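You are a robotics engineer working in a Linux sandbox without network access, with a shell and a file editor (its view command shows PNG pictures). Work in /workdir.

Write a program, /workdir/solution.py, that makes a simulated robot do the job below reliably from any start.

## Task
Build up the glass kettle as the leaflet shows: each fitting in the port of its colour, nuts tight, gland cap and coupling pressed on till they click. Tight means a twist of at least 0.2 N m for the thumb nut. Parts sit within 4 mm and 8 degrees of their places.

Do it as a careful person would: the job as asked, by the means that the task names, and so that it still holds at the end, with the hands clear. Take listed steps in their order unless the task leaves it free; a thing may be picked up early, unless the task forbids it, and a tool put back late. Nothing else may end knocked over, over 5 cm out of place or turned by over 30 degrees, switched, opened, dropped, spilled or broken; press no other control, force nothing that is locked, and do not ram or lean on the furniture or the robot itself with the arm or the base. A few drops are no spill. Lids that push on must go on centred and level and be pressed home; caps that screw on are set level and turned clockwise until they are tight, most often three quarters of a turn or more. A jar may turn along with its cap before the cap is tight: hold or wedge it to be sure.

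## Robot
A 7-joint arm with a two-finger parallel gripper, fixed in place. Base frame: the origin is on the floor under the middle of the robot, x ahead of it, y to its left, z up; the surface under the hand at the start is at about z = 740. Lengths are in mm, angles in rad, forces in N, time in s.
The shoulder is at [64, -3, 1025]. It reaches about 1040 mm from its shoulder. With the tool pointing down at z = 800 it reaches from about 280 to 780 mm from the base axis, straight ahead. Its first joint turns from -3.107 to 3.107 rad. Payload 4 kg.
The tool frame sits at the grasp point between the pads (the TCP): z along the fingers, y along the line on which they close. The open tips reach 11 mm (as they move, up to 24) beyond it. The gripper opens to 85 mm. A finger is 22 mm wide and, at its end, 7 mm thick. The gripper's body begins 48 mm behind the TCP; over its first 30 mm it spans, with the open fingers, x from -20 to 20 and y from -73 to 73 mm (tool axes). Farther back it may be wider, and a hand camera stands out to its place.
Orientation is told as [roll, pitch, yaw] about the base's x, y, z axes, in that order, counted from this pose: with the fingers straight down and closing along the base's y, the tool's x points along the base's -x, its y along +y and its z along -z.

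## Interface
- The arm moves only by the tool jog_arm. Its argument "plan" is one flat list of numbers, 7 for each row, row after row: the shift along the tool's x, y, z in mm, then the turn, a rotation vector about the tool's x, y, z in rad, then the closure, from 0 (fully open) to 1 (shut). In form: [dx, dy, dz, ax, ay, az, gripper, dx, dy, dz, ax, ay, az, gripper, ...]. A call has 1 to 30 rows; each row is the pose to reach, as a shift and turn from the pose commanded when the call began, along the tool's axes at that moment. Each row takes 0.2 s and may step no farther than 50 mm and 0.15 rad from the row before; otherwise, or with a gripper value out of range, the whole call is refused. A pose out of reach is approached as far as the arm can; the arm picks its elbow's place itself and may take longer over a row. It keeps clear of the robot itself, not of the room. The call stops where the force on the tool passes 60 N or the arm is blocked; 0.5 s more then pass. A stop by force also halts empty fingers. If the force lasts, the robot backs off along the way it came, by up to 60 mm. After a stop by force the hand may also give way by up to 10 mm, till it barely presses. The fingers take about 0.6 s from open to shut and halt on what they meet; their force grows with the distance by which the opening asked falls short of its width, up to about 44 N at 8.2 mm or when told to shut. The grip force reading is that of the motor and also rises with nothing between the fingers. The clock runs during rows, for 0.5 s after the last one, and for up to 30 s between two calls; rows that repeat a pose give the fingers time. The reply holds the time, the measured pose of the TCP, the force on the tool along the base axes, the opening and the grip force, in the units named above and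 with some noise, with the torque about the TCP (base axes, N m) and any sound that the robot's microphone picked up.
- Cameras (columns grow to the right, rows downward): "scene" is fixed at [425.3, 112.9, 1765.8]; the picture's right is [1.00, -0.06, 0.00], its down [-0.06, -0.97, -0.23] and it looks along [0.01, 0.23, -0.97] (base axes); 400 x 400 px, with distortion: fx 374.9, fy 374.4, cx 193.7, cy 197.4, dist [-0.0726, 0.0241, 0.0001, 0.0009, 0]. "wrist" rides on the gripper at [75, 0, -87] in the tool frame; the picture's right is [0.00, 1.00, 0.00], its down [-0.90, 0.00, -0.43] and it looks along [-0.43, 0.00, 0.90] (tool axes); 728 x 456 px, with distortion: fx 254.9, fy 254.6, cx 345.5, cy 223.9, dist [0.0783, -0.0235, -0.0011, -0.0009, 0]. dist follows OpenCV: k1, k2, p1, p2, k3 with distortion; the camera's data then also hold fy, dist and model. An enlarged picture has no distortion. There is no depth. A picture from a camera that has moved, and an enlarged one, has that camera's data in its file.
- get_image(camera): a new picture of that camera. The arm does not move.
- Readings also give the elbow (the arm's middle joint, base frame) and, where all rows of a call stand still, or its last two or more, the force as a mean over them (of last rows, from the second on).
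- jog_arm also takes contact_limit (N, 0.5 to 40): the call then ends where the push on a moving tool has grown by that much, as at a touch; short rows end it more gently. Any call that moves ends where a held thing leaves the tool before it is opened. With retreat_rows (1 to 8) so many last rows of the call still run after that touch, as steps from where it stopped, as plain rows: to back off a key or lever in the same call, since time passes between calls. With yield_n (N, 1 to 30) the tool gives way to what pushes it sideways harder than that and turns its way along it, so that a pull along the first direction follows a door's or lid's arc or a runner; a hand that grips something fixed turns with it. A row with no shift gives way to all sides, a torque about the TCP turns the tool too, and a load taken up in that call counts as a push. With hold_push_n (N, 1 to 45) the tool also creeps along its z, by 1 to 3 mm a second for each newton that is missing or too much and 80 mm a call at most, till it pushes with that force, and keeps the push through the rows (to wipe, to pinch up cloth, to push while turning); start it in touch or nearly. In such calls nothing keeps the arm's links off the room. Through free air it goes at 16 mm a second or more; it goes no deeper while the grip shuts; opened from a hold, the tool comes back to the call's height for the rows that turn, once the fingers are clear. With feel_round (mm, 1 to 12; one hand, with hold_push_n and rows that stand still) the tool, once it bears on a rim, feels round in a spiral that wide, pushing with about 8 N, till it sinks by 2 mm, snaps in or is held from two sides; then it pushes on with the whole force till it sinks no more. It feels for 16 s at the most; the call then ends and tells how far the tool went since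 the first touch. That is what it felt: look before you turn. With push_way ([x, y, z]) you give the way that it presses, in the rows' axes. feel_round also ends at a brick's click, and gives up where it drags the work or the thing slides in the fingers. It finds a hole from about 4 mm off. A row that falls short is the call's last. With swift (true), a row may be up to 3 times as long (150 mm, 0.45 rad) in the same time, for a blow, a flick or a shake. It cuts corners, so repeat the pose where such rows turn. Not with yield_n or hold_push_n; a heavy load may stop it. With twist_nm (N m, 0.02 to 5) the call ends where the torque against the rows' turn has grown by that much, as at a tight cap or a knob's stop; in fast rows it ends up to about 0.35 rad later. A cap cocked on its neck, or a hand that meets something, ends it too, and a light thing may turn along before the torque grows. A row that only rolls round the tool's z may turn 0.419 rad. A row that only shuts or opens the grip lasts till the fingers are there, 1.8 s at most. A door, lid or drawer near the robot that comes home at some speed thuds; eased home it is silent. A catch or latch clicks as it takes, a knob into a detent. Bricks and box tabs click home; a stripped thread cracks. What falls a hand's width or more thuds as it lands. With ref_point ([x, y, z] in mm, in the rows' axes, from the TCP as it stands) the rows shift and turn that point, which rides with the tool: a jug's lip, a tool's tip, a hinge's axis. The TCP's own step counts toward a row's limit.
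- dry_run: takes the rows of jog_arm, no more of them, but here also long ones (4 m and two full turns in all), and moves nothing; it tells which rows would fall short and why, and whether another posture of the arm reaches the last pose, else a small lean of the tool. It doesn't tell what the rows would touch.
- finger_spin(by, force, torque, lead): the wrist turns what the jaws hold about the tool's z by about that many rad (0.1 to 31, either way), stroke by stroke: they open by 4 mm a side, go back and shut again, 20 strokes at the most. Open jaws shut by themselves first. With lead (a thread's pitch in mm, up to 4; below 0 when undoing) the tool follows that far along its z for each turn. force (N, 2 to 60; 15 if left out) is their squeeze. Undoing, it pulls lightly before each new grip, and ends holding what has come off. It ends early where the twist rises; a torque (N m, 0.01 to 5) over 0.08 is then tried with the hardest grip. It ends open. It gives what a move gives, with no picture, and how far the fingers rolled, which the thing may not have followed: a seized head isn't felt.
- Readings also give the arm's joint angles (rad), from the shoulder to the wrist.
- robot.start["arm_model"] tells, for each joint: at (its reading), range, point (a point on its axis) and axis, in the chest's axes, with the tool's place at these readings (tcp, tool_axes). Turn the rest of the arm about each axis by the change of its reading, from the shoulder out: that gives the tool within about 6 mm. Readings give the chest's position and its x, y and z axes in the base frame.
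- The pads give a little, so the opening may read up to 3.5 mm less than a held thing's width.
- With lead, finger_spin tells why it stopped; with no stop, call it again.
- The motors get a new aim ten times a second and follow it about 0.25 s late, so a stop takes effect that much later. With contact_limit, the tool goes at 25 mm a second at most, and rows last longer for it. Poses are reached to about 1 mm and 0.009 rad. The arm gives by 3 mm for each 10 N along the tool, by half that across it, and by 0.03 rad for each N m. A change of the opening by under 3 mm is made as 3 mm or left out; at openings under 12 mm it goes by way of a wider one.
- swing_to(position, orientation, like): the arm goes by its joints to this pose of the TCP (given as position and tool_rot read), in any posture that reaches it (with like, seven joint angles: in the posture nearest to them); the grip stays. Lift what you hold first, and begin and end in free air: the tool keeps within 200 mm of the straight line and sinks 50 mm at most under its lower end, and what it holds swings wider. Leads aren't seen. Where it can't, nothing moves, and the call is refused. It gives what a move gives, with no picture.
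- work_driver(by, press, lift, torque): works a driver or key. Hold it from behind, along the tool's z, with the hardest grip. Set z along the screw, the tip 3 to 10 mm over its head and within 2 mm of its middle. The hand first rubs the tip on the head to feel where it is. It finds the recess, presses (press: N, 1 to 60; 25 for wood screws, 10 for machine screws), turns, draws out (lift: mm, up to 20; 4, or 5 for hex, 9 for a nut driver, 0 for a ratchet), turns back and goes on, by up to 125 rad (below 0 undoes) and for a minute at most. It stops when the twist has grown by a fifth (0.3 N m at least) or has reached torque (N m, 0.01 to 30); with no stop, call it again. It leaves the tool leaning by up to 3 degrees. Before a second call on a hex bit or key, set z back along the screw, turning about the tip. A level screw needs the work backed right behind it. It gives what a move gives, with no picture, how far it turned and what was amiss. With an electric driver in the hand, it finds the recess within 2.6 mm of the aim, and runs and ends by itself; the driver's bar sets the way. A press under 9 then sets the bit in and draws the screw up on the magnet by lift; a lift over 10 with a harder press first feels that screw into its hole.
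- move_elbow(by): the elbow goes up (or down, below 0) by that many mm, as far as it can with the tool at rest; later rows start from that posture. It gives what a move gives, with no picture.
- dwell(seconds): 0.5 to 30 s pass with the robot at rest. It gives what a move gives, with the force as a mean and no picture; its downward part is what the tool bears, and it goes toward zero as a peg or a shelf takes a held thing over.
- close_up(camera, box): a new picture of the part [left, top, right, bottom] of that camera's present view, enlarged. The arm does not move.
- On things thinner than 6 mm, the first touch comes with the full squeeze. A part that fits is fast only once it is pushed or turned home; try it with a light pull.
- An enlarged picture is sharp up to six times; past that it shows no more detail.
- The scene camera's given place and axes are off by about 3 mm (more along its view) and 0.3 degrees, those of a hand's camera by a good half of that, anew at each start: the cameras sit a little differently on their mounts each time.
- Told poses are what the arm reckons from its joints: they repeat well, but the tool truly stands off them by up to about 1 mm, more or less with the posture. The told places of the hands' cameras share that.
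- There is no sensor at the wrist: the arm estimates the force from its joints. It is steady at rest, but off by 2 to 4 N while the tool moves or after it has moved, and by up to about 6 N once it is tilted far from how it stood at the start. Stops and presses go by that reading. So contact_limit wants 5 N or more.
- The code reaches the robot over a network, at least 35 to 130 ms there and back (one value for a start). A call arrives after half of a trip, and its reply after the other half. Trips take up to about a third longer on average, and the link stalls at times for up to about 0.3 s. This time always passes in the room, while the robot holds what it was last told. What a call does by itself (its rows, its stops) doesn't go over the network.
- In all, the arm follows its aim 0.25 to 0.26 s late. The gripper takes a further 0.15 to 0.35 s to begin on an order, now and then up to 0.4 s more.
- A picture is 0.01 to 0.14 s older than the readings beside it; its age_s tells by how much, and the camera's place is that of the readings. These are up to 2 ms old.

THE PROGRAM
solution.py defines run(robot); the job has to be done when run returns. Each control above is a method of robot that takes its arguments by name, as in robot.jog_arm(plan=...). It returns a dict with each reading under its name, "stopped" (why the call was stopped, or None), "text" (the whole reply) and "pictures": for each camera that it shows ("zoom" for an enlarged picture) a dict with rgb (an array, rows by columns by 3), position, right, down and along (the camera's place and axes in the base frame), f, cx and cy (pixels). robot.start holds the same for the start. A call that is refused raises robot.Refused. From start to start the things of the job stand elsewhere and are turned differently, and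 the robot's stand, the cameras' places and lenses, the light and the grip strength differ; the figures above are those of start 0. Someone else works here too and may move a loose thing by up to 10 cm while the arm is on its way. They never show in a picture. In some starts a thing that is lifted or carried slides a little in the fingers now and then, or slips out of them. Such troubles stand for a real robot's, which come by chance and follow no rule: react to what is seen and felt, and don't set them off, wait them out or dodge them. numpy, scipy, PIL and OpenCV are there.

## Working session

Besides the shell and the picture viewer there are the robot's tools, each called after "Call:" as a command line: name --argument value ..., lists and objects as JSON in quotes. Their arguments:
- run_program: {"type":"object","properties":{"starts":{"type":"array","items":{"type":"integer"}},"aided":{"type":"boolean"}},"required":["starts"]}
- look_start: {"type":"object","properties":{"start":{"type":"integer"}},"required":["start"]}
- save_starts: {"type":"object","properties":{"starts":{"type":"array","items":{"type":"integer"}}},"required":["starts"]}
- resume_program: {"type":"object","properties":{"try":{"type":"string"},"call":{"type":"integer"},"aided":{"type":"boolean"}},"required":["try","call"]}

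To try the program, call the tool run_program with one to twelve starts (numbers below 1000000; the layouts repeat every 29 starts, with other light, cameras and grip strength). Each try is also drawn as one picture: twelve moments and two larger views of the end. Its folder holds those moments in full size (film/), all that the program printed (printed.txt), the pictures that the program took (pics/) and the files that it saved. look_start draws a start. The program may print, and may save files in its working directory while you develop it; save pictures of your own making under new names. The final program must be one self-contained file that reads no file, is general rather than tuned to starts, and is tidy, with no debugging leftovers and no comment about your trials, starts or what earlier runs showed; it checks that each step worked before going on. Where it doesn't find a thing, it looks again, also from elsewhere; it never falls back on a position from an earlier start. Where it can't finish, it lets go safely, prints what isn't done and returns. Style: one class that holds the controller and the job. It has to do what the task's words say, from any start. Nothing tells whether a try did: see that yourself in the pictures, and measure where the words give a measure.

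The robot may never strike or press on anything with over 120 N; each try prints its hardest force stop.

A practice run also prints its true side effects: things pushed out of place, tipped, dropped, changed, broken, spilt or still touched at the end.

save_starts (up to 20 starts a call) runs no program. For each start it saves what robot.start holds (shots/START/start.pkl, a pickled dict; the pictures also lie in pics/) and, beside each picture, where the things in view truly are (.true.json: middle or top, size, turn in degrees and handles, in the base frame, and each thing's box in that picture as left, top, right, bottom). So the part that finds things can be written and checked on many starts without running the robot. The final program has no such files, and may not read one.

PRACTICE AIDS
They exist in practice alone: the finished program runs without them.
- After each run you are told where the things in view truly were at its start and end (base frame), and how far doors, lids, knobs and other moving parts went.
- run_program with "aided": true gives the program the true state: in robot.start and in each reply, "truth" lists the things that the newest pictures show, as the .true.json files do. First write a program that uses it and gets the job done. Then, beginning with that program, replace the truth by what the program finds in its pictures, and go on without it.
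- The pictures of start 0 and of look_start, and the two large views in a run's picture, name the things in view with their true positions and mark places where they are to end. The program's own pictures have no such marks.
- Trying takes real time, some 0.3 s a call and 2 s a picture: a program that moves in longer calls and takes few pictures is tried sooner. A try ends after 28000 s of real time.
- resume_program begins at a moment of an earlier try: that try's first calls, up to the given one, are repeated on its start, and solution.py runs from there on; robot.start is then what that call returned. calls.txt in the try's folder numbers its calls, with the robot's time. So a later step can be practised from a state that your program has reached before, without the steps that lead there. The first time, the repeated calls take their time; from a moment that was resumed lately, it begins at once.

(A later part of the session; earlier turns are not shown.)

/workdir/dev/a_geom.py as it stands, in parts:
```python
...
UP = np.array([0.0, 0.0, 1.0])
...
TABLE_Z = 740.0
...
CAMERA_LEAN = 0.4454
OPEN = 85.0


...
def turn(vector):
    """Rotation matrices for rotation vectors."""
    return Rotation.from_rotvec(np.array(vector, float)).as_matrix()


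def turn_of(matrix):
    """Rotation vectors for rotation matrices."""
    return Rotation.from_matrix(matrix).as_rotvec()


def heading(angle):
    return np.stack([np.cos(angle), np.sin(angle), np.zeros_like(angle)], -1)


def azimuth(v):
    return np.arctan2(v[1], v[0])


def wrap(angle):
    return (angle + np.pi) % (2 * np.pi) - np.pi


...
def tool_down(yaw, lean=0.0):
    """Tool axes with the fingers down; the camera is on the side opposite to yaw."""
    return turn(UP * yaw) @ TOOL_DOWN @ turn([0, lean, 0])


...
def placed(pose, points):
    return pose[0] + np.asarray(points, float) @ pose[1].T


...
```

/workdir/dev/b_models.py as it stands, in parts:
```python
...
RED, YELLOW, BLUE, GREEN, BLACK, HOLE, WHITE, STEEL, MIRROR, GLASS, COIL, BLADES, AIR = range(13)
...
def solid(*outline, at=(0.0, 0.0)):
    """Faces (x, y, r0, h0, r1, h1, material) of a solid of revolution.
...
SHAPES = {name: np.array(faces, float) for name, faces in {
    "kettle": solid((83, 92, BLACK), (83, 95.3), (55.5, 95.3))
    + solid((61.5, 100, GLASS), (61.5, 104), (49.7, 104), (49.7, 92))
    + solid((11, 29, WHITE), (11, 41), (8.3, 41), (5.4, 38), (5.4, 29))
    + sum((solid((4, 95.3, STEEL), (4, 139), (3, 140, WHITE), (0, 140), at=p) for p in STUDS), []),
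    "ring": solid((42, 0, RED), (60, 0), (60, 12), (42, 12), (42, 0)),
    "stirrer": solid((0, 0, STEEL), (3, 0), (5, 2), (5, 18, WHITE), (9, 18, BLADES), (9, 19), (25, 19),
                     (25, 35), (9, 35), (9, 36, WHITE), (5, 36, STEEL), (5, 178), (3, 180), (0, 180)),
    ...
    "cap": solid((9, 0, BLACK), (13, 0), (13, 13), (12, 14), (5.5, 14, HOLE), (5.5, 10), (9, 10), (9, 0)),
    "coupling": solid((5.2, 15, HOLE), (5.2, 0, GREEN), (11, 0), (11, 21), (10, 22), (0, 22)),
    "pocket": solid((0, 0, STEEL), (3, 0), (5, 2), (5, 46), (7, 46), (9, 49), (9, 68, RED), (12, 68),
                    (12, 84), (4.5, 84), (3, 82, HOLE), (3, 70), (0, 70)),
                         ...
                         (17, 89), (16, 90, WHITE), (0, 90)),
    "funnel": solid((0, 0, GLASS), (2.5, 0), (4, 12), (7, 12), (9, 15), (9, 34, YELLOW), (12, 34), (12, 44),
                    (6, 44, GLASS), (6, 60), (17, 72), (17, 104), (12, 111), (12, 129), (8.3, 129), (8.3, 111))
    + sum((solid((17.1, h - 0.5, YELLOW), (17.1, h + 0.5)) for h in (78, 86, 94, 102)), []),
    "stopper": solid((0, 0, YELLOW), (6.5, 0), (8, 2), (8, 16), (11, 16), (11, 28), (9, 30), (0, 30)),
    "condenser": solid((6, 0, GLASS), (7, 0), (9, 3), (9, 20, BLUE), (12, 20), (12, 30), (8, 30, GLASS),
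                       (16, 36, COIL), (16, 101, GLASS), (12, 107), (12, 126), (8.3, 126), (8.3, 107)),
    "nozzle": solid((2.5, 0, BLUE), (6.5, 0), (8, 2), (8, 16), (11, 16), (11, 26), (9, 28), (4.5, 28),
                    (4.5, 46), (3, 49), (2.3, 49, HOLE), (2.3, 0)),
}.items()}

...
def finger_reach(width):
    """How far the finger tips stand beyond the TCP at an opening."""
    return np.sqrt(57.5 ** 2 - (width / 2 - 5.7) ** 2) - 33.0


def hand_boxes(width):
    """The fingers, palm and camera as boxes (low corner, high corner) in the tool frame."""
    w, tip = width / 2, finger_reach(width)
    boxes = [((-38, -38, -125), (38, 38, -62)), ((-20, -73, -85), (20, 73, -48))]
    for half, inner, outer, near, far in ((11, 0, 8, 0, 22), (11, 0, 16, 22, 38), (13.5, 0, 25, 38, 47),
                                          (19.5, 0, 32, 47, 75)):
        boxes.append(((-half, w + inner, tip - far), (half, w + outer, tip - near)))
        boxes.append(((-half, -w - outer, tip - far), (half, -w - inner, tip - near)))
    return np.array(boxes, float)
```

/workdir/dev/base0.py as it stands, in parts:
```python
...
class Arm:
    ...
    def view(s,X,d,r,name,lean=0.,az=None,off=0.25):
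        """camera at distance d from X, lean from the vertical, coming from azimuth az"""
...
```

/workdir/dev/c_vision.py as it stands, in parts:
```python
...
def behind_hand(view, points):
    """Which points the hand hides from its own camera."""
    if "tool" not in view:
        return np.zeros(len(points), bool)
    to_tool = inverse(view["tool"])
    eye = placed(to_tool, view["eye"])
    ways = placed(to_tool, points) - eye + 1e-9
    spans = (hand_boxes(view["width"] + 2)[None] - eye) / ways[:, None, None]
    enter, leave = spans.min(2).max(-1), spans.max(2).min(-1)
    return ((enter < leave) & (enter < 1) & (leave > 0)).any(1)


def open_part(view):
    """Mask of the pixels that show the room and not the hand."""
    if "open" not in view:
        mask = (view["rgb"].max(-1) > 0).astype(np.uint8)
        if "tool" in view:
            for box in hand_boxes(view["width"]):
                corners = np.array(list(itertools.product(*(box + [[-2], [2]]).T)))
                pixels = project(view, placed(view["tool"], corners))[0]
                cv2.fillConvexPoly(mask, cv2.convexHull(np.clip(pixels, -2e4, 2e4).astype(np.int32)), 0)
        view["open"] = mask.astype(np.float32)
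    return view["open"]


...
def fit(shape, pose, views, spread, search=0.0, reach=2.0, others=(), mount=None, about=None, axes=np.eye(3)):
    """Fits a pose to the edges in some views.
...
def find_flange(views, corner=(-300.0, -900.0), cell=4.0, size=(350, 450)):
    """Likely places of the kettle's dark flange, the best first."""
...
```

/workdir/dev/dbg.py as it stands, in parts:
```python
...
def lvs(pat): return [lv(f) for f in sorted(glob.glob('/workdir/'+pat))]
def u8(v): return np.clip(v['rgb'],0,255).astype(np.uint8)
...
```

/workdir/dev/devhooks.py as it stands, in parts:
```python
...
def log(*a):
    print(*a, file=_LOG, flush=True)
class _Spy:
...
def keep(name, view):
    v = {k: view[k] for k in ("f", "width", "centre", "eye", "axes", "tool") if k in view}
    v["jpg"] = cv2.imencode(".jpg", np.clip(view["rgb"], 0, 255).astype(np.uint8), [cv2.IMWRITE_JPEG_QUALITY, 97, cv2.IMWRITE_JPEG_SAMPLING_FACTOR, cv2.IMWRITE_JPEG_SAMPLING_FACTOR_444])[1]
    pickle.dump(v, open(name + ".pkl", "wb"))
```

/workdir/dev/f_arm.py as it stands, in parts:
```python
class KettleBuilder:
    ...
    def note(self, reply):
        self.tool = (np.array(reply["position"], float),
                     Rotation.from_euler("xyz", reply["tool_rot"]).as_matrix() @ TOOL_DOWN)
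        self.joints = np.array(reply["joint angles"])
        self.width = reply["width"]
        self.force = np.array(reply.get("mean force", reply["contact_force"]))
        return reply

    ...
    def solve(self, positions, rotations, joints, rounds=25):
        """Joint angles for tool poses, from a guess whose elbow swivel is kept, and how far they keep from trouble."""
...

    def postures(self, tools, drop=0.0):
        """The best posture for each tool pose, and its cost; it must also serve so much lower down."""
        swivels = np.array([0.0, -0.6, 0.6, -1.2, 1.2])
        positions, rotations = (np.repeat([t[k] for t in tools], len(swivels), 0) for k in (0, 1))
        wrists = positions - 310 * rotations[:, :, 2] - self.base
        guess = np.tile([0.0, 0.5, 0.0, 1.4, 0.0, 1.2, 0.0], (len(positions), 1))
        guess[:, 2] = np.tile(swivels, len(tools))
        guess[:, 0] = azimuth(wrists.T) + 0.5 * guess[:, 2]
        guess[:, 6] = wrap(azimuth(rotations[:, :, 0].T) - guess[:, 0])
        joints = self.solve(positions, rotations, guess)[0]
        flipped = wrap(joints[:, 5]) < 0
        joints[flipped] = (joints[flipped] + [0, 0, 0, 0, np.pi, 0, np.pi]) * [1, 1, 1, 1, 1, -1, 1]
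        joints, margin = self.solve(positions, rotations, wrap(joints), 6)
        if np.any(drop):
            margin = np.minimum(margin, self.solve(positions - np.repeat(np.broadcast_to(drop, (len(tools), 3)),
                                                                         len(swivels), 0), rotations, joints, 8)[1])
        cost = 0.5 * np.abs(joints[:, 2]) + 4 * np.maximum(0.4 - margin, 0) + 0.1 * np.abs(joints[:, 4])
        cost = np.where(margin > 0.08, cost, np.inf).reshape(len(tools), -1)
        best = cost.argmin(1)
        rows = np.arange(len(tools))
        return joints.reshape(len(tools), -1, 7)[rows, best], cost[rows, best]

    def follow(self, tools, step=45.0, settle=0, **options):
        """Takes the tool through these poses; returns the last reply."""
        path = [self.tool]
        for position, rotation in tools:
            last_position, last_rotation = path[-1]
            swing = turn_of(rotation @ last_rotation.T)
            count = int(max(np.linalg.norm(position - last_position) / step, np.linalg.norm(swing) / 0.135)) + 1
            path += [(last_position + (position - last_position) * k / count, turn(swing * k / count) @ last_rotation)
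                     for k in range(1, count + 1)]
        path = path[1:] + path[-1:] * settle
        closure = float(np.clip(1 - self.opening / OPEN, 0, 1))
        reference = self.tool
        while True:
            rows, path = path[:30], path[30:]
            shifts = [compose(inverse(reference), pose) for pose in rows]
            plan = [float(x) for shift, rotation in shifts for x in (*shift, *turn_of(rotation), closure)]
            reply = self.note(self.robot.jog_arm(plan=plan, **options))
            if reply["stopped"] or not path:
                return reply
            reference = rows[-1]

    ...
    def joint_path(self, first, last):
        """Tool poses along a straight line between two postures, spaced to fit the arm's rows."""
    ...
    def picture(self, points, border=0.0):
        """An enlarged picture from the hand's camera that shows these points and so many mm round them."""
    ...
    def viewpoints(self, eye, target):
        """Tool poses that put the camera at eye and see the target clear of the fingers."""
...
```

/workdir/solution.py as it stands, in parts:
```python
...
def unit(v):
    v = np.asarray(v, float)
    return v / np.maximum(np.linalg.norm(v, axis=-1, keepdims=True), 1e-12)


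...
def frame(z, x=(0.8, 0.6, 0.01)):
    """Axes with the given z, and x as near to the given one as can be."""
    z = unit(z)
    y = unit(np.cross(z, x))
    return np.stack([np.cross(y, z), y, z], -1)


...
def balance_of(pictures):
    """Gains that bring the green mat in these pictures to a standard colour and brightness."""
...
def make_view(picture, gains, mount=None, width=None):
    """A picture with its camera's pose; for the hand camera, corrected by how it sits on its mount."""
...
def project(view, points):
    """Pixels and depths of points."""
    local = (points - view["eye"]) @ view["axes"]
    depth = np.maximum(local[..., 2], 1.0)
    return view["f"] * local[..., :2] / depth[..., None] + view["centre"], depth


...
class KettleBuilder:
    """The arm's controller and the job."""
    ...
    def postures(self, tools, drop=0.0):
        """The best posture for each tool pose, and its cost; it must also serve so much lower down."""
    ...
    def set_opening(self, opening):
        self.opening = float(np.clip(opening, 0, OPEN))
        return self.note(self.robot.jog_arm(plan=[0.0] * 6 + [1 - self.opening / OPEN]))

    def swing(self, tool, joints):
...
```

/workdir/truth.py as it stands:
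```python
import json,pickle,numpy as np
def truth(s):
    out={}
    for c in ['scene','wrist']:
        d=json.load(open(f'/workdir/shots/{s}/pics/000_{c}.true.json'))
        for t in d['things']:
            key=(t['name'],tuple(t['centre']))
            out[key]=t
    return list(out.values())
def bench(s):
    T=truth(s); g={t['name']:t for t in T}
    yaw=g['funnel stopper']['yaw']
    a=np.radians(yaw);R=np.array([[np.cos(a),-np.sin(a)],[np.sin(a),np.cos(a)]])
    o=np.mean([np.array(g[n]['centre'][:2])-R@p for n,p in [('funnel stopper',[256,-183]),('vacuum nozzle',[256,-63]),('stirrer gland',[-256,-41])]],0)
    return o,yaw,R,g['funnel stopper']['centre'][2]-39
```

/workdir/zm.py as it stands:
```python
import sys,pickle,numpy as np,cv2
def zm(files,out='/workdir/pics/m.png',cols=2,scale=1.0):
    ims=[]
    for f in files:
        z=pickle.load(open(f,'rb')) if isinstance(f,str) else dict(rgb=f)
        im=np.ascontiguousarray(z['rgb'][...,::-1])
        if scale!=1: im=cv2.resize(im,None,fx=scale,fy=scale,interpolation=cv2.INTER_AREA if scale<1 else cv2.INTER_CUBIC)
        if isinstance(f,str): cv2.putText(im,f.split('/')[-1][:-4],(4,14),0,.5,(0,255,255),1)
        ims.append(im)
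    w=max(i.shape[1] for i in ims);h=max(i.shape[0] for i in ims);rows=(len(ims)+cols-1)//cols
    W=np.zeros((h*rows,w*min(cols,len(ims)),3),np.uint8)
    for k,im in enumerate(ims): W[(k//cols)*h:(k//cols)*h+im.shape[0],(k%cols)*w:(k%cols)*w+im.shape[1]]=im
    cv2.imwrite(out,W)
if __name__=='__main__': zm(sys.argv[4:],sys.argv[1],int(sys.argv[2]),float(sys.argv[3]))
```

View /workdir/pics/m.png

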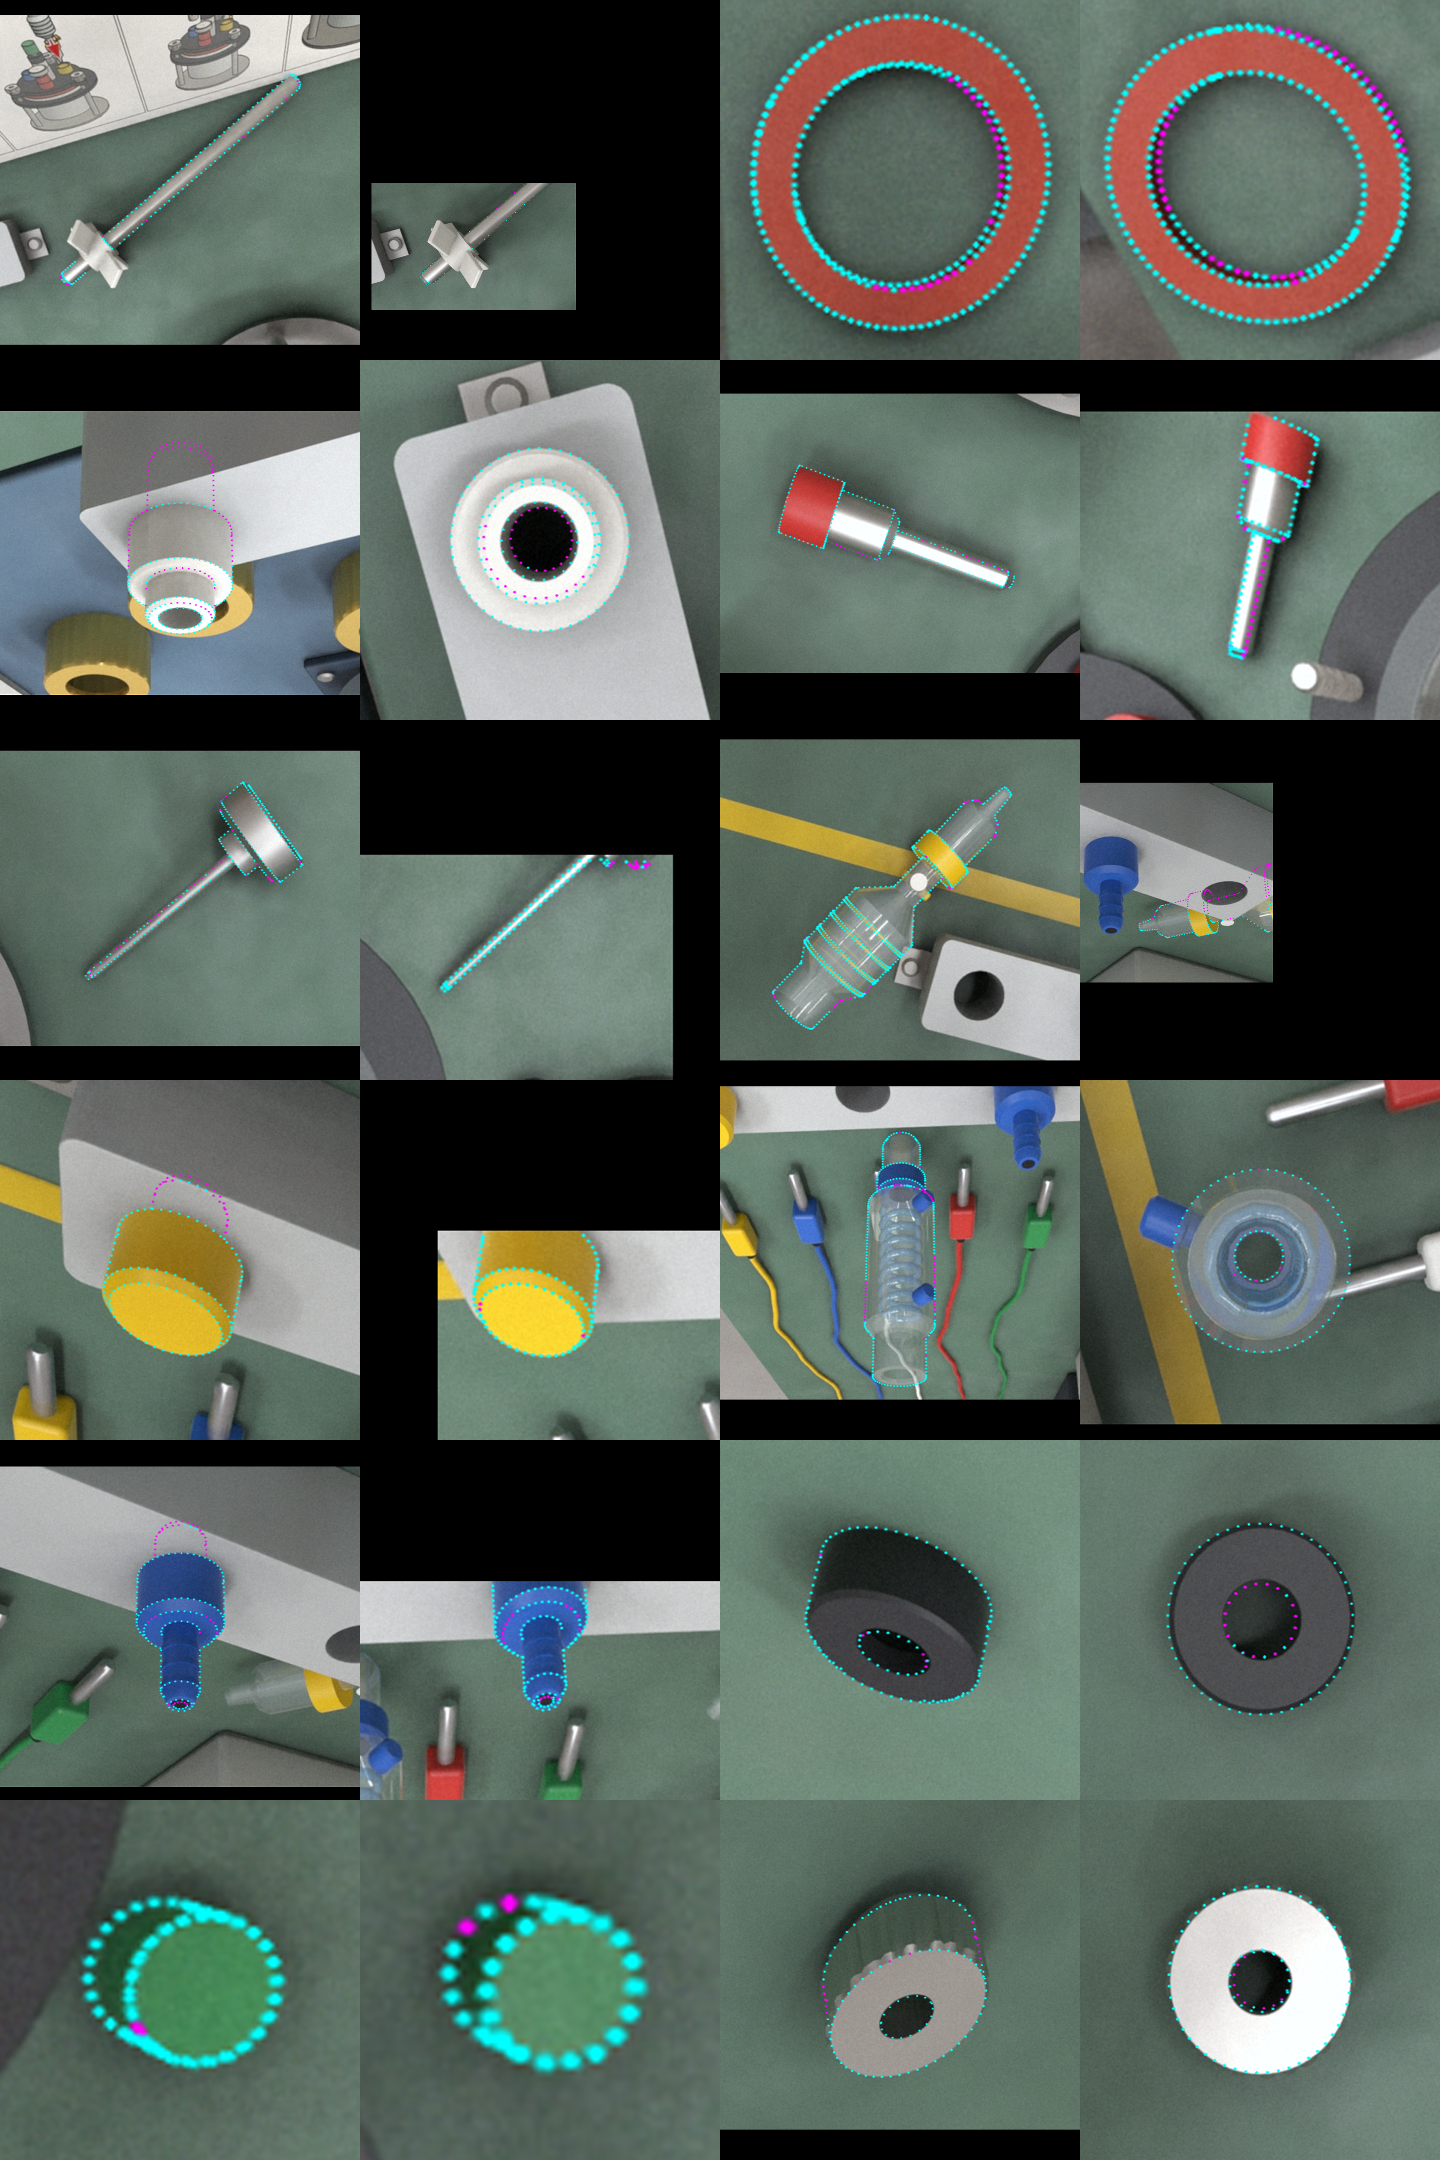

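```bash
cd /workdir && python3 - <<'E'
s=open('dev/b_models.py').read()
def rep(name,nxt,text):
    global s
    a=s.index('    "%s":'%name); b=s.index(nxt,a+5); s=s[:a]+text+s[b:]
rep('ring','    "stirrer"','''    "ring": solid((44, 0, RED), (60, 0), (60, 12), (44, 12), (44, 0)),
''')
rep('nut','    "gland"','''    "nut": solid((4.1, 0, WHITE), (8, 0, MIRROR), (8, 5, WHITE), (12.4, 5, MIRROR), (12.4, 17, WHITE),
                 (4.1, 17, HOLE), (4.1, 0)),
''')
rep('gland','    "cap"','''    "gland": solid((5.4, 0, WHITE), (7.5, 0), (9, 2), (9, 21), (13, 21), (13, 37), (8.6, 37), (8.6, 45),
                   (7.7, 46), (5.4, 46, HOLE), (5.4, 0)),
''')
rep('cap','    "coupling"','''    "cap": solid((9, 0, BLACK), (13, 0), (13, 13), (12, 14), (5.3, 14, HOLE), (5.3, 10), (9, 10), (9, 0)),
''')
rep('coupling','    "pocket"','''    "coupling": solid((5.2, 15, HOLE), (5.2, 0, GREEN), (11, 0), (11, 22), (0, 22)),
''')
rep('stopper','    "condenser"','''    "stopper": solid((0, 0, YELLOW), (5.5, 0), (7, 2), (7, 14), (11, 14), (11, 28), (9.5, 30), (0, 30)),
''')
rep('nozzle','}.items()','''    "nozzle": solid((2, 0, BLUE), (5.5, 0), (7, 2), (7, 14), (11, 14), (11, 27), (9.2, 29), (4.7, 29),
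                    (4.7, 45.5), (3, 49), (2, 49, HOLE), (2, 0)),
''')
s=s.replace("(9, 34, YELLOW), (12, 34), (12, 44),\n                    (6, 44, GLASS), (6, 60), (17, 72), (17, 104)","(9, 34, YELLOW), (12, 34), (12, 43),\n                    (6, 43, GLASS), (6, 60), (17, 72), (17, 103)")
s=s.replace("(17.1, h - 0.5, YELLOW), (17.1, h + 0.5)","(17.3, h - 0.4, YELLOW), (17.3, h + 0.8)")
s=s.replace("(9, 20, BLUE), (12, 20), (12, 30), (8, 30, GLASS),\n                       (16, 36, COIL), (16, 101, GLASS)","(9, 22, BLUE), (12, 22), (12, 31), (8, 31, GLASS),\n                       (16, 38, COIL), (16, 102, GLASS)")
open('dev/b_models.py','w').write(s)
E
cat > build.py <<'E'
import glob,sys
# usage: build.py [exp.py]  -> solution.py ; without argument the final program
parts=[open(f).read() for f in sorted(glob.glob('/workdir/dev/[a-h]_*.py'))]
if len(sys.argv)>1: parts+=[open('/workdir/dev/devhooks.py').read(),open(sys.argv[1]).read()]
else: parts+=[open('/workdir/dev/z_run.py').read()]
open('/workdir/solution.py','w').write(''.join(parts))
E
cat > dev/x1.py <<'E'
def run(robot):
    robot=_Spy(robot); k=KettleBuilder(robot); P=robot.start['pictures']
    sc=make_view(P['scene'],balance_of([P['scene']]))
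    def go(tools):
        q,c=k.postures(tools); c=c+0.25*np.abs(q-k.joints).max(1); i=c.argmin()
        if not np.isfinite(c[i]): log('unreachable'); return False
        return k.swing(tools[i],q[i])
    def shot(name):
        px=project(sc,k.tool[0]-k.tool[1][:,2]*130)[0]; h=125
        c=np.clip(px,h,400-h); box=[int(x) for x in np.r_[c-h,c+h]]
        v=make_view(robot.close_up(camera='scene',box=box)['pictures']['zoom'],np.ones(3)); v['tool']=k.tool; v['width']=k.width; keep(name+'a',v)
        px=project(sc,k.tool[0]-k.tool[1][:,2]*50+k.tool[1][:,0]*25)[0]; h=65
        c=np.clip(px,h,400-h); box=[int(x) for x in np.r_[c-h,c+h]]
        v=make_view(robot.close_up(camera='scene',box=box)['pictures']['zoom'],np.ones(3)); v['tool']=k.tool; v['width']=k.width; keep(name+'b',v)
    p=np.array([560,300,1200.]); z=unit([.35,1,0.1]); 
    sight=unit(p-z*80-sc['eye']); z=unit(z-sight*(z@sight))
    go([(p,frame(z,s*np.cross(sight,z))) for s in (1,-1)]); shot('side')
    k.set_opening(24); shot('side2')
    go([(p,frame(z,-sight))]); shot('top')
    k.set_opening(85); shot('top2')
E
python3 build.py dev/x1.py
```

```text
(no output)
```

Call:
run_program --starts '[0]'

```text
start 0: the program ran to its end; ended at 4 s after 12 calls; force stops 0; side effects: none; picture: runs/008_start0/film.png
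truly, at the start (base frame, mm): paddle stirrer middle [551.0, 563.0, 755.0], turned 75.0 degrees; seal ring middle [414.0, 166.0, 746.0], turned -135.0 degrees; head plate middle [232.0, 379.0, 762.0], turned 129.0 degrees; stirrer gland middle [234.0, 561.0, 817.0], turned -45.0 degrees; thermometer pocket middle [321.0, 484.0, 749.0], turned 158.0 degrees; stem thermometer middle [352.0, 291.0, 750.0], turned -25.0 degrees; dropping funnel middle [671.0, 237.0, 757.0], turned -165.0 degrees; funnel stopper middle [496.0, 98.0, 779.0], turned -45.0 degrees; coil condenser middle [595.0, 101.0, 803.0], turned -172.0 degrees; vacuum nozzle middle [581.0, 183.0, 788.0], turned -45.0 degrees; gland cap middle [376.0, 631.0, 747.0], turned -59.0 degrees; stirrer coupling middle [561.0, 363.0, 751.0], turned -20.0 degrees; thumb nut middle [538.0, 275.0, 748.0], turned 6.0 degrees; thumb nut middle [621.0, 389.0, 748.0], turned -8.0 degrees; thumb nut middle [404.0, 545.0, 748.0], turned 23.0 degrees; glass kettle middle [444.0, 409.0, 810.0], turned -45.0 degrees
truly, at the end (base frame, mm): paddle stirrer middle [551.0, 563.0, 755.0], turned 75.0 degrees; seal ring middle [414.0, 166.0, 746.0], turned -135.0 degrees; head plate middle [232.0, 379.0, 762.0], turned 129.0 degrees; stirrer gland middle [234.0, 561.0, 817.0], turned -45.0 degrees; thermometer pocket middle [321.0, 484.0, 749.0], turned 158.0 degrees; stem thermometer middle [352.0, 291.0, 750.0], turned -25.0 degrees; dropping funnel middle [671.0, 237.0, 757.0], turned -165.0 degrees; funnel stopper middle [496.0, 98.0, 779.0], turned -45.0 degrees; coil condenser middle [595.0, 101.0, 803.0], turned -172.0 degrees; vacuum nozzle middle [581.0, 183.0, 788.0], turned -45.0 degrees; gland cap middle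 [376.0, 631.0, 747.0], turned -59.0 degrees; stirrer coupling middle [561.0, 363.0, 751.0], turned -20.0 degrees; thumb nut middle [538.0, 275.0, 748.0], turned 6.0 degrees; thumb nut middle [621.0, 389.0, 748.0], turned -8.0 degrees; thumb nut middle [404.0, 545.0, 748.0], turned 23.0 degrees; glass kettle middle [444.0, 409.0, 810.0], turned -45.0 degrees
```

```bash
cd /workdir && cut -c1-220 runs/008_start0/log.txt; python3 - <<'E'
exec(open('/workdir/dev/dbg.py').read())
vs=lvs('runs/008_start0/*.pkl'); print([v['name'] for v in vs]); zm([u8(v) for v in vs],cols=4,scale=0.9)
E
```

```text
  #1 swing_to REFUSED it found no way there; nothing moved
  #2 pic [0, 18, 250, 268]
  #3 pic [46, 95, 176, 225]
  #4 t2 r2 jog_a 1  p [313.7, 347.0, 1063.6] [0.0, 0.0, 0.0] f [0.0, 0.3, -0.1] [-0.04, 0.0, 0.0] w 24.1 0.1 q [ 0.94  0.29 -0.    1.46  0.    1.4   2.2 ]  
  #5 pic [0, 18, 250, 268]
  #6 pic [46, 95, 176, 225]
  #7 swing_to REFUSED it found no way there; nothing moved
  #8 pic [0, 18, 250, 268]
  #9 pic [46, 95, 176, 225]
  #10 t4 r4 jog_a 1  p [313.7, 346.9, 1063.6] [0.0, 0.0, 0.0] f [0.0, 0.3, 0.0] [-0.03, -0.01, 0.0] w 85.2 0.0 q [ 0.94  0.29 -0.    1.46  0.    1.4   2.2 ]  
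  #11 pic [0, 18, 250, 268]
  #12 pic [46, 95, 176, 225]
['side2a', 'side2b', 'sidea', 'sideb', 'top2a', 'top2b', 'topa', 'topb']
```

View /workdir/pics/m.png

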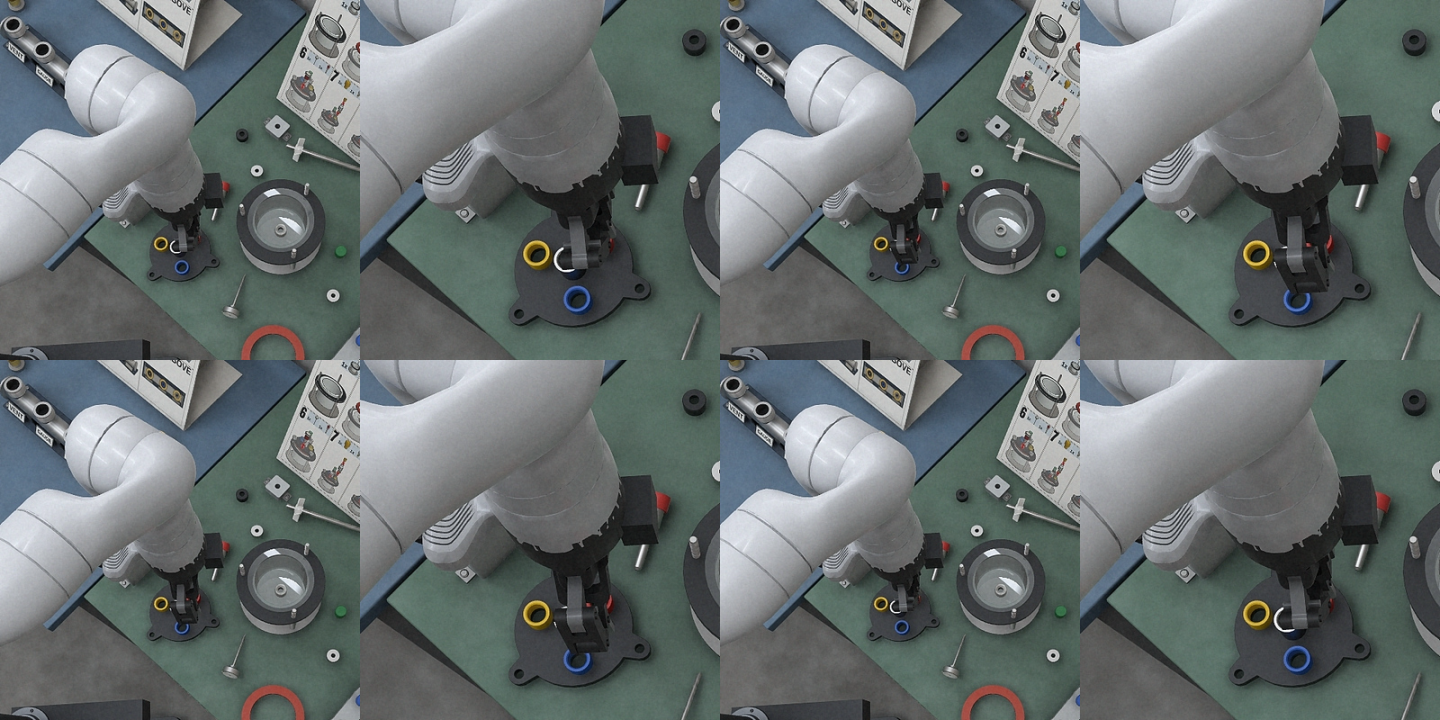

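```bash
cd /workdir && python3 - <<'E'
s=open('dev/x1.py').read()
s=s.replace("return k.swing(tools[i],q[i])","k.follow(k.joint_path(k.joints,q[i])+[tools[i]],settle=1); log(q[i])")
s=s.replace("p=np.array([560,300,1200.])","p=np.array([600,400,1200.])")
open('dev/x1.py','w').write(s)
E
python3 build.py dev/x1.py
```

```text
(no output)
```

Call:
run_program --starts '[0]'

```text
start 0: the program ran to its end; ended at 14 s after 12 calls; force stops 0; side effects: none; picture: runs/009_start0/film.png
truly, at the start (base frame, mm): paddle stirrer middle [551.0, 563.0, 755.0], turned 75.0 degrees; seal ring middle [414.0, 166.0, 746.0], turned -135.0 degrees; head plate middle [232.0, 379.0, 762.0], turned 129.0 degrees; stirrer gland middle [234.0, 561.0, 817.0], turned -45.0 degrees; thermometer pocket middle [321.0, 484.0, 749.0], turned 158.0 degrees; stem thermometer middle [352.0, 291.0, 750.0], turned -25.0 degrees; dropping funnel middle [671.0, 237.0, 757.0], turned -165.0 degrees; funnel stopper middle [496.0, 98.0, 779.0], turned -45.0 degrees; coil condenser middle [595.0, 101.0, 803.0], turned -172.0 degrees; vacuum nozzle middle [581.0, 183.0, 788.0], turned -45.0 degrees; gland cap middle [376.0, 631.0, 747.0], turned -59.0 degrees; stirrer coupling middle [561.0, 363.0, 751.0], turned -20.0 degrees; thumb nut middle [538.0, 275.0, 748.0], turned 6.0 degrees; thumb nut middle [621.0, 389.0, 748.0], turned -8.0 degrees; thumb nut middle [404.0, 545.0, 748.0], turned 23.0 degrees; glass kettle middle [444.0, 409.0, 810.0], turned -45.0 degrees
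truly, at the end (base frame, mm): paddle stirrer middle [551.0, 563.0, 755.0], turned 75.0 degrees; seal ring middle [414.0, 166.0, 746.0], turned -135.0 degrees; head plate middle [232.0, 379.0, 762.0], turned 129.0 degrees; stirrer gland middle [234.0, 561.0, 817.0], turned -45.0 degrees; thermometer pocket middle [321.0, 484.0, 749.0], turned 158.0 degrees; stem thermometer middle [352.0, 291.0, 750.0], turned -25.0 degrees; dropping funnel middle [671.0, 237.0, 757.0], turned -165.0 degrees; gland cap middle [376.0, 631.0, 747.0], turned -59.0 degrees; stirrer coupling middle [561.0, 363.0, 751.0], turned -20.0 degrees; thumb nut middle [538.0, 275.0, 748.0], turned 6.0 degrees; thumb nut middle [404.0, 545.0, 748.0], turned 23.0 degrees; glass kettle middle [444.0, 409.0, 810.0], turned -45.0 degrees; leaflet middle [671.0, 635.0, 873.0], turned -45.0 degrees
```

```bash
cd /workdir && grep -v pic runs/009_start0/log.txt | cut -c1-220 ; python3 - <<'E'
exec(open('/workdir/dev/dbg.py').read())
vs=lvs('runs/009_start0/*.pkl'); ims=[]
for v in vs:
    ax=1 if 'top' in v['name'] else 0
    s=2.5 if v['name'][-1]=='a' else 4; z0,z1=(-340,40) if v['name'][-1]=='a' else (-170,40)
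    Zz,A=np.meshgrid(np.arange(z0*s,z1*s)/s,np.arange(-110*s,110*s)/s)
    P=np.zeros(Zz.shape+(3,)); P[...,2]=Zz; P[...,ax]=A
    u=project(v,placed(v['tool'],P))[0].astype(np.float32)
    im=cv2.remap(u8(v),u,None,cv2.INTER_CUBIC); im=(255*(im/255.)**.6).astype(np.uint8)
    for b in hand_boxes(v['width']):
        cv2.rectangle(im,(int((b[0,2]-z0)*s),int((b[0,ax]+110)*s)),(int((b[1,2]-z0)*s),int((b[1,ax]+110)*s)),(255,255,0),1)
    for k in range(z0,z1,20): cv2.putText(im,str(k),(int((k-z0)*s),20),0,.35,(0,255,255),1); cv2.line(im,(int((k-z0)*s),0),(int((k-z0)*s),10),(0,255,255))
    for k in range(-100,110,20): cv2.putText(im,str(k),(12,int((k+110)*s)),0,.35,(0,255,255),1); cv2.line(im,(0,int((k+110)*s)),(10,int((k+110)*s)),(0,255,255))
    ims.append(im)
print([v['name'] for v in vs]); zm([ims[i] for i in (0,6)],cols=2,scale=1); zm([ims[i] for i in (1,7,5)],'pics/m2.png',cols=3,scale=.75)
E
```

```text
  #1 t7 r3 jog_a 30  p [599.8, 400.1, 1200.0] [-1.979, 0.118, 2.793] f [-0.1, 0.6, 0.6] [-0.17, 0.27, -0.19] w 85.2 0.0 q [ 0.18  0.76 -0.14  1.75 -2.21  1.53  1.23]  
[ 0.27  0.75  0.    1.76 -2.26  1.6   1.18]
  #4 t8 r5 jog_a 1  p [599.8, 400.0, 1200.0] [-1.979, 0.118, 2.793] f [0.0, 0.6, 0.6] [-0.16, 0.27, -0.19] w 24.1 0.1 q [ 0.18  0.76 -0.14  1.75 -2.21  1.53  1.23]  
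  #7 t12 r8 jog_a 15  p [599.7, 400.3, 1200.4] [2.859, 1.147, 0.967] f [-0.2, 0.9, 1.1] [-0.36, 0.21, -0.33] w 24.1 0.1 q [ 0.39  0.76  0.18  1.76 -2.32  1.68  2.67]  
[ 0.27  0.75  0.    1.76 -2.26  1.6   2.75]
  #10 t14 r10 jog_a 1  p [599.7, 400.2, 1200.6] [2.861, 1.147, 0.968] f [-0.2, 0.8, 1.1] [-0.36, 0.2, -0.32] w 85.2 0.1 q [ 0.39  0.76  0.18  1.76 -2.32  1.68  2.67]  
['side2a', 'side2b', 'sidea', 'sideb', 'top2a', 'top2b', 'topa', 'topb']
```

View /workdir/pics/m.png

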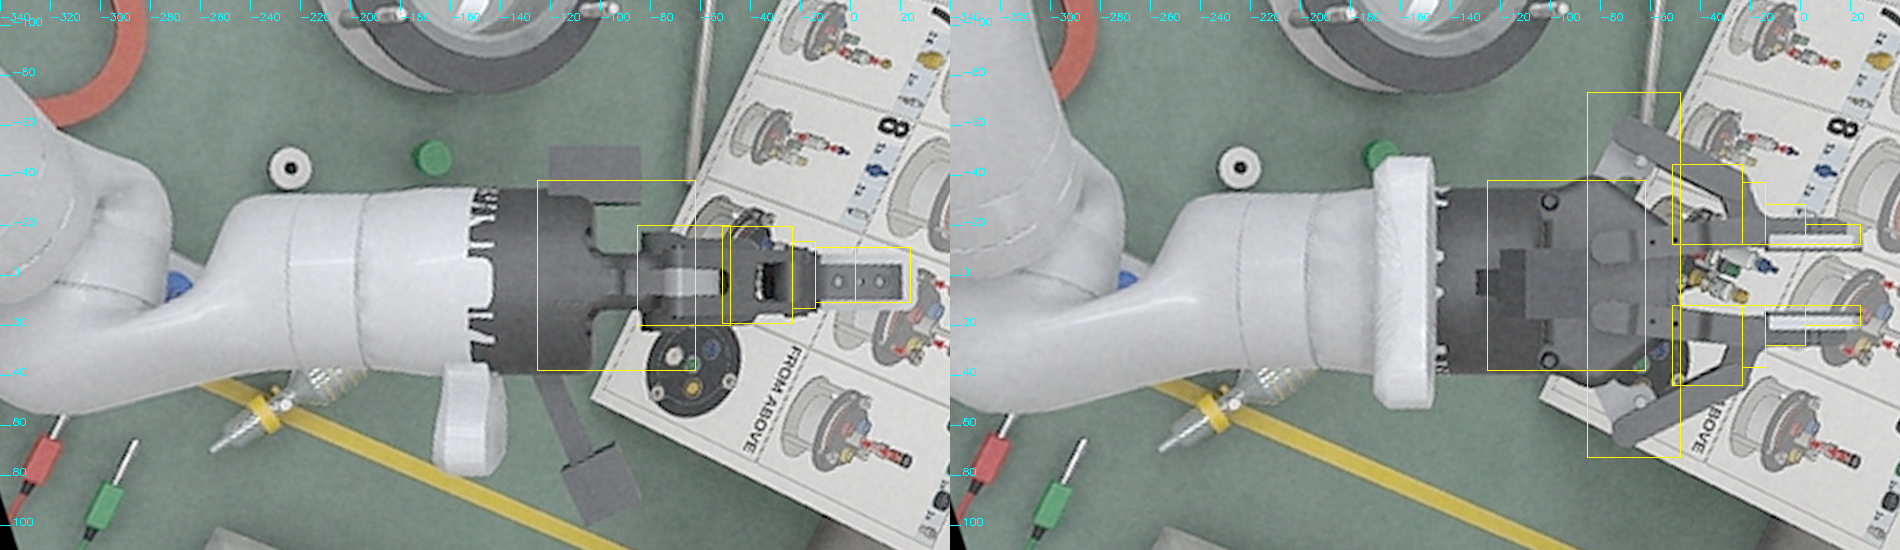

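View /workdir/pics/m2.png

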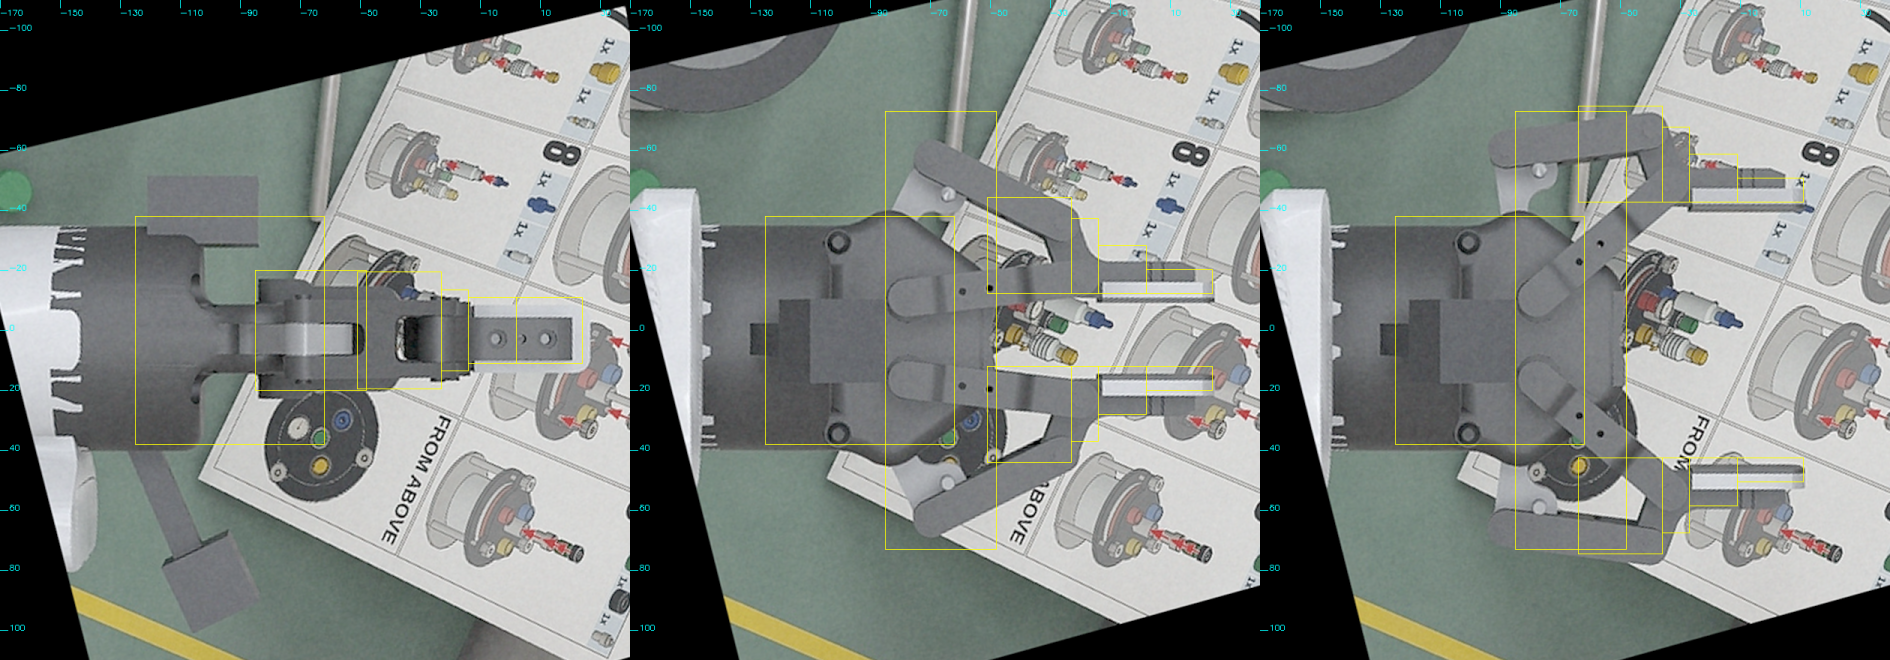

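```bash
cd /workdir && python3 - <<'E'
s=open('dev/b_models.py').read()
a=s.index('def hand_boxes')
s=s[:a]+'''def hand_boxes(width):
    """The fingers, palm, camera and wrist as boxes (low corner, high corner) in the tool frame."""
    w, tip, boxes = width / 2, finger_reach(width), []
    for half, thick, near, far in ((11, 8, 0, 38), (8, 14.5, 5, 38), (14, 25, 38, 47), (19.5, 32, 47, 75)):
        boxes += [((-half, w, tip - far), (half, w + thick, tip - near)),
                  ((-half, -w - thick, tip - far), (half, -w, tip - near))]
    return np.array(boxes + [((-20, -73, -104), (20, 73, -48)), ((-38, -38, -260), (38, 38, -103)),
                             ((-55, -20, -121), (-30, 20, -84)), ((38, -14, -125), (98, 14, -84)),
                             ((35, -48, -168), (78, 48, -138)), ((-58, -58, -365), (58, 58, -250))], float)


FINGERS_AND_PALM = slice(9)


@lru_cache(maxsize=None)
def surface_of(shape):
    """Points a few mm apart all over a shape."""
    points = []
    for x, y, r0, h0, r1, h1, _ in SHAPES[shape]:
        for share in np.linspace(0, 1, int(np.hypot(r1 - r0, h1 - h0) / 6) + 2):
            r, h = r0 + share * (r1 - r0), h0 + share * (h1 - h0)
            count = 4 * int(np.clip(r, 2, 5 + r / 5))
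            points.append([x, y, h] + r * heading(np.arange(count) * 2 * np.pi / count))
    return np.unique(np.vstack(points).round(1), axis=0)


def clearance(pose, boxes, points, cap=40.0):
    """The least gap between boxes at a pose and the points or the table; below zero where they overlap."""
    local = (points - pose[0]) @ pose[1]
    local = local[((local > boxes[:, 0].min(0) - cap) & (local < boxes[:, 1].max(0) + cap)).all(1)][:, None]
    gap = np.maximum(boxes[:, 0] - local, local - boxes[:, 1]).max(-1).min(initial=cap)
    return min(gap, pose[0][2] + (boxes * pose[1][2]).min(1).sum(-1).min() - TABLE_Z)


'''
open('dev/b_models.py','w').write(s)
s=open('dev/c_vision.py').read()
s=s.replace('hand_boxes(view["width"] + 2)[None]','hand_boxes(view["width"] + 2)[None, FINGERS_AND_PALM]').replace('for box in hand_boxes(view["width"]):','for box in hand_boxes(view["width"])[FINGERS_AND_PALM]:')
open('dev/c_vision.py','w').write(s)
s=open('dev/f_arm.py').read()
a=s.index('    def postures'); b=s.index('    def follow')
s=s[:a]+'''    def postures(self, tools):
        """The elbow-up posture for each tool pose, and how awkward it is (infinite where there is none)."""
        positions, rotations = (np.array([tool[k] for tool in tools]) for k in (0, 1))
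        guess = np.tile([0.0, 0.5, 0.0, 1.4, 0.0, 1.2, 0.0], (len(tools), 1))
        guess[:, 0] = azimuth((positions - WRIST_LENGTH * rotations[:, :, 2] - self.base).T)
        guess[:, 6] = wrap(azimuth(rotations[:, :, 0].T) - guess[:, 0])
        joints = self.solve(positions, rotations, guess)[0]
        flipped = wrap(joints[:, 5]) < 0
        joints[flipped] = (joints[flipped] + [0, 0, 0, 0, np.pi, 0, np.pi]) * [1, 1, 1, 1, 1, -1, 1]
        joints, margin = self.solve(positions, rotations, wrap(joints), 6)
        return joints, np.where(margin > 0.08, 4 * np.maximum(0.4 - margin, 0) + 0.1 * np.abs(joints[:, 4]), np.inf)

'''+s[b:]
open('dev/f_arm.py','w').write(s)
s=open('dev/a_geom.py').read()
s=s.replace("OPEN = 85.0\n","WRIST_LENGTH = 310.0\nOPEN = 85.0\n")
open('dev/a_geom.py','w').write(s)
E
cat > dev/x2.py <<'E'
def run(robot):
    robot=_Spy(robot); k=KettleBuilder(robot); P=robot.start['pictures']
    vs=[make_view(P['scene'],balance_of([P['scene']])),make_view(P['wrist'],k.gains,k.mount,85)]
    o=find_flange(vs)[0]
    def go(tools):
        q,c=k.postures(tools); c=c+0.25*np.abs(q-k.joints).max(1); i=c.argmin()
        if not np.isfinite(c[i]): return False
        k.follow(k.joint_path(k.joints,q[i])+[tools[i]],settle=1)
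        log('dq',k.joints-q[i],'err',k.tool[0]-tools[i][0],turn_of(k.tool[1]@tools[i][1].T)*1000)
        if abs(k.joints[2])>0.25: k.note(robot.move_elbow(by=100.0)); log('dq',k.joints-q[i],'err',k.tool[0]-tools[i][0])
        return True
    def pic(name,X,b):
        v=k.picture(X,b); keep('v%03d_%s'%(robot.n,name),v); return v
    out=unit(o*[1,1,0]-k.base); az=azimuth(out); side=np.cross(UP,out)
    top=o+UP*100; K=[]
    for yaw in (0,-2.0,2.0):
        go([(o+UP*270,tool_down(az+np.pi+yaw))]); K.append(pic('kettle',top,105))
        if yaw==0:
            t=time.time()
            pose,sup=fit('kettle',(o,turn(UP*(az-np.pi/2))),K,[10,10,.5,.001,.001,.001],search=20,reach=3)
            pose,sup=max((fit('kettle',(pose[0],turn(UP*a)@pose[1]),K,[1,1,.5,.001,.001,.1],reach=4) for a in np.radians(np.arange(-54,60,6))),key=lambda r:r[1])
            log('first',pose[0],turn_of(pose[1]),sup,time.time()-t); o=pose[0]; top=o+UP*100
    for d in (side*.6-out*.3,-out*.7,-side*.6-out*.3):
        if go(k.viewpoints(top+270*unit(UP+d),top)): K.append(pic('kettle',top,105))
    pose,sup=fit('kettle',pose,K,[5,5,.5,.003,.003,.03],reach=5,mount=k.mount)
    pose,sup=fit('kettle',pose,K,[5,5,.5,.003,.003,.03],reach=1.5,mount=k.mount)
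    log('kettle',pose[0],turn_of(pose[1])*180/np.pi,sup,k.mount[:3],k.mount[3:]*1000)
    pickle.dump(dict(pose=pose,mount=k.mount,base=k.base),open('kettle.pkl','wb'))
    for y,xs in ((-220,(-300,-100,100,300)),(-50,(300,100,-100,-300)),(120,(-300,-100,100,300))):
        for x in xs:
            t=placed(pose,[x*.85,y*.7-10,0]); eye=placed(pose,[x,y,420])
            for pull in range(8):
                r=np.linalg.norm((eye-k.base)[:2])
                tools=[u for u in k.viewpoints(eye,t) if abs(u[1][:,1]@pose[1][:,0])>0.75]
                if tools and go(tools): pic('survey',t,205); log('pull',pull,x,y); break
                eye[:2]+=(eye-k.base)[:2]/r*np.sign(520-r)*35
E
python3 build.py dev/x2.py
```

```text
(no output)
```

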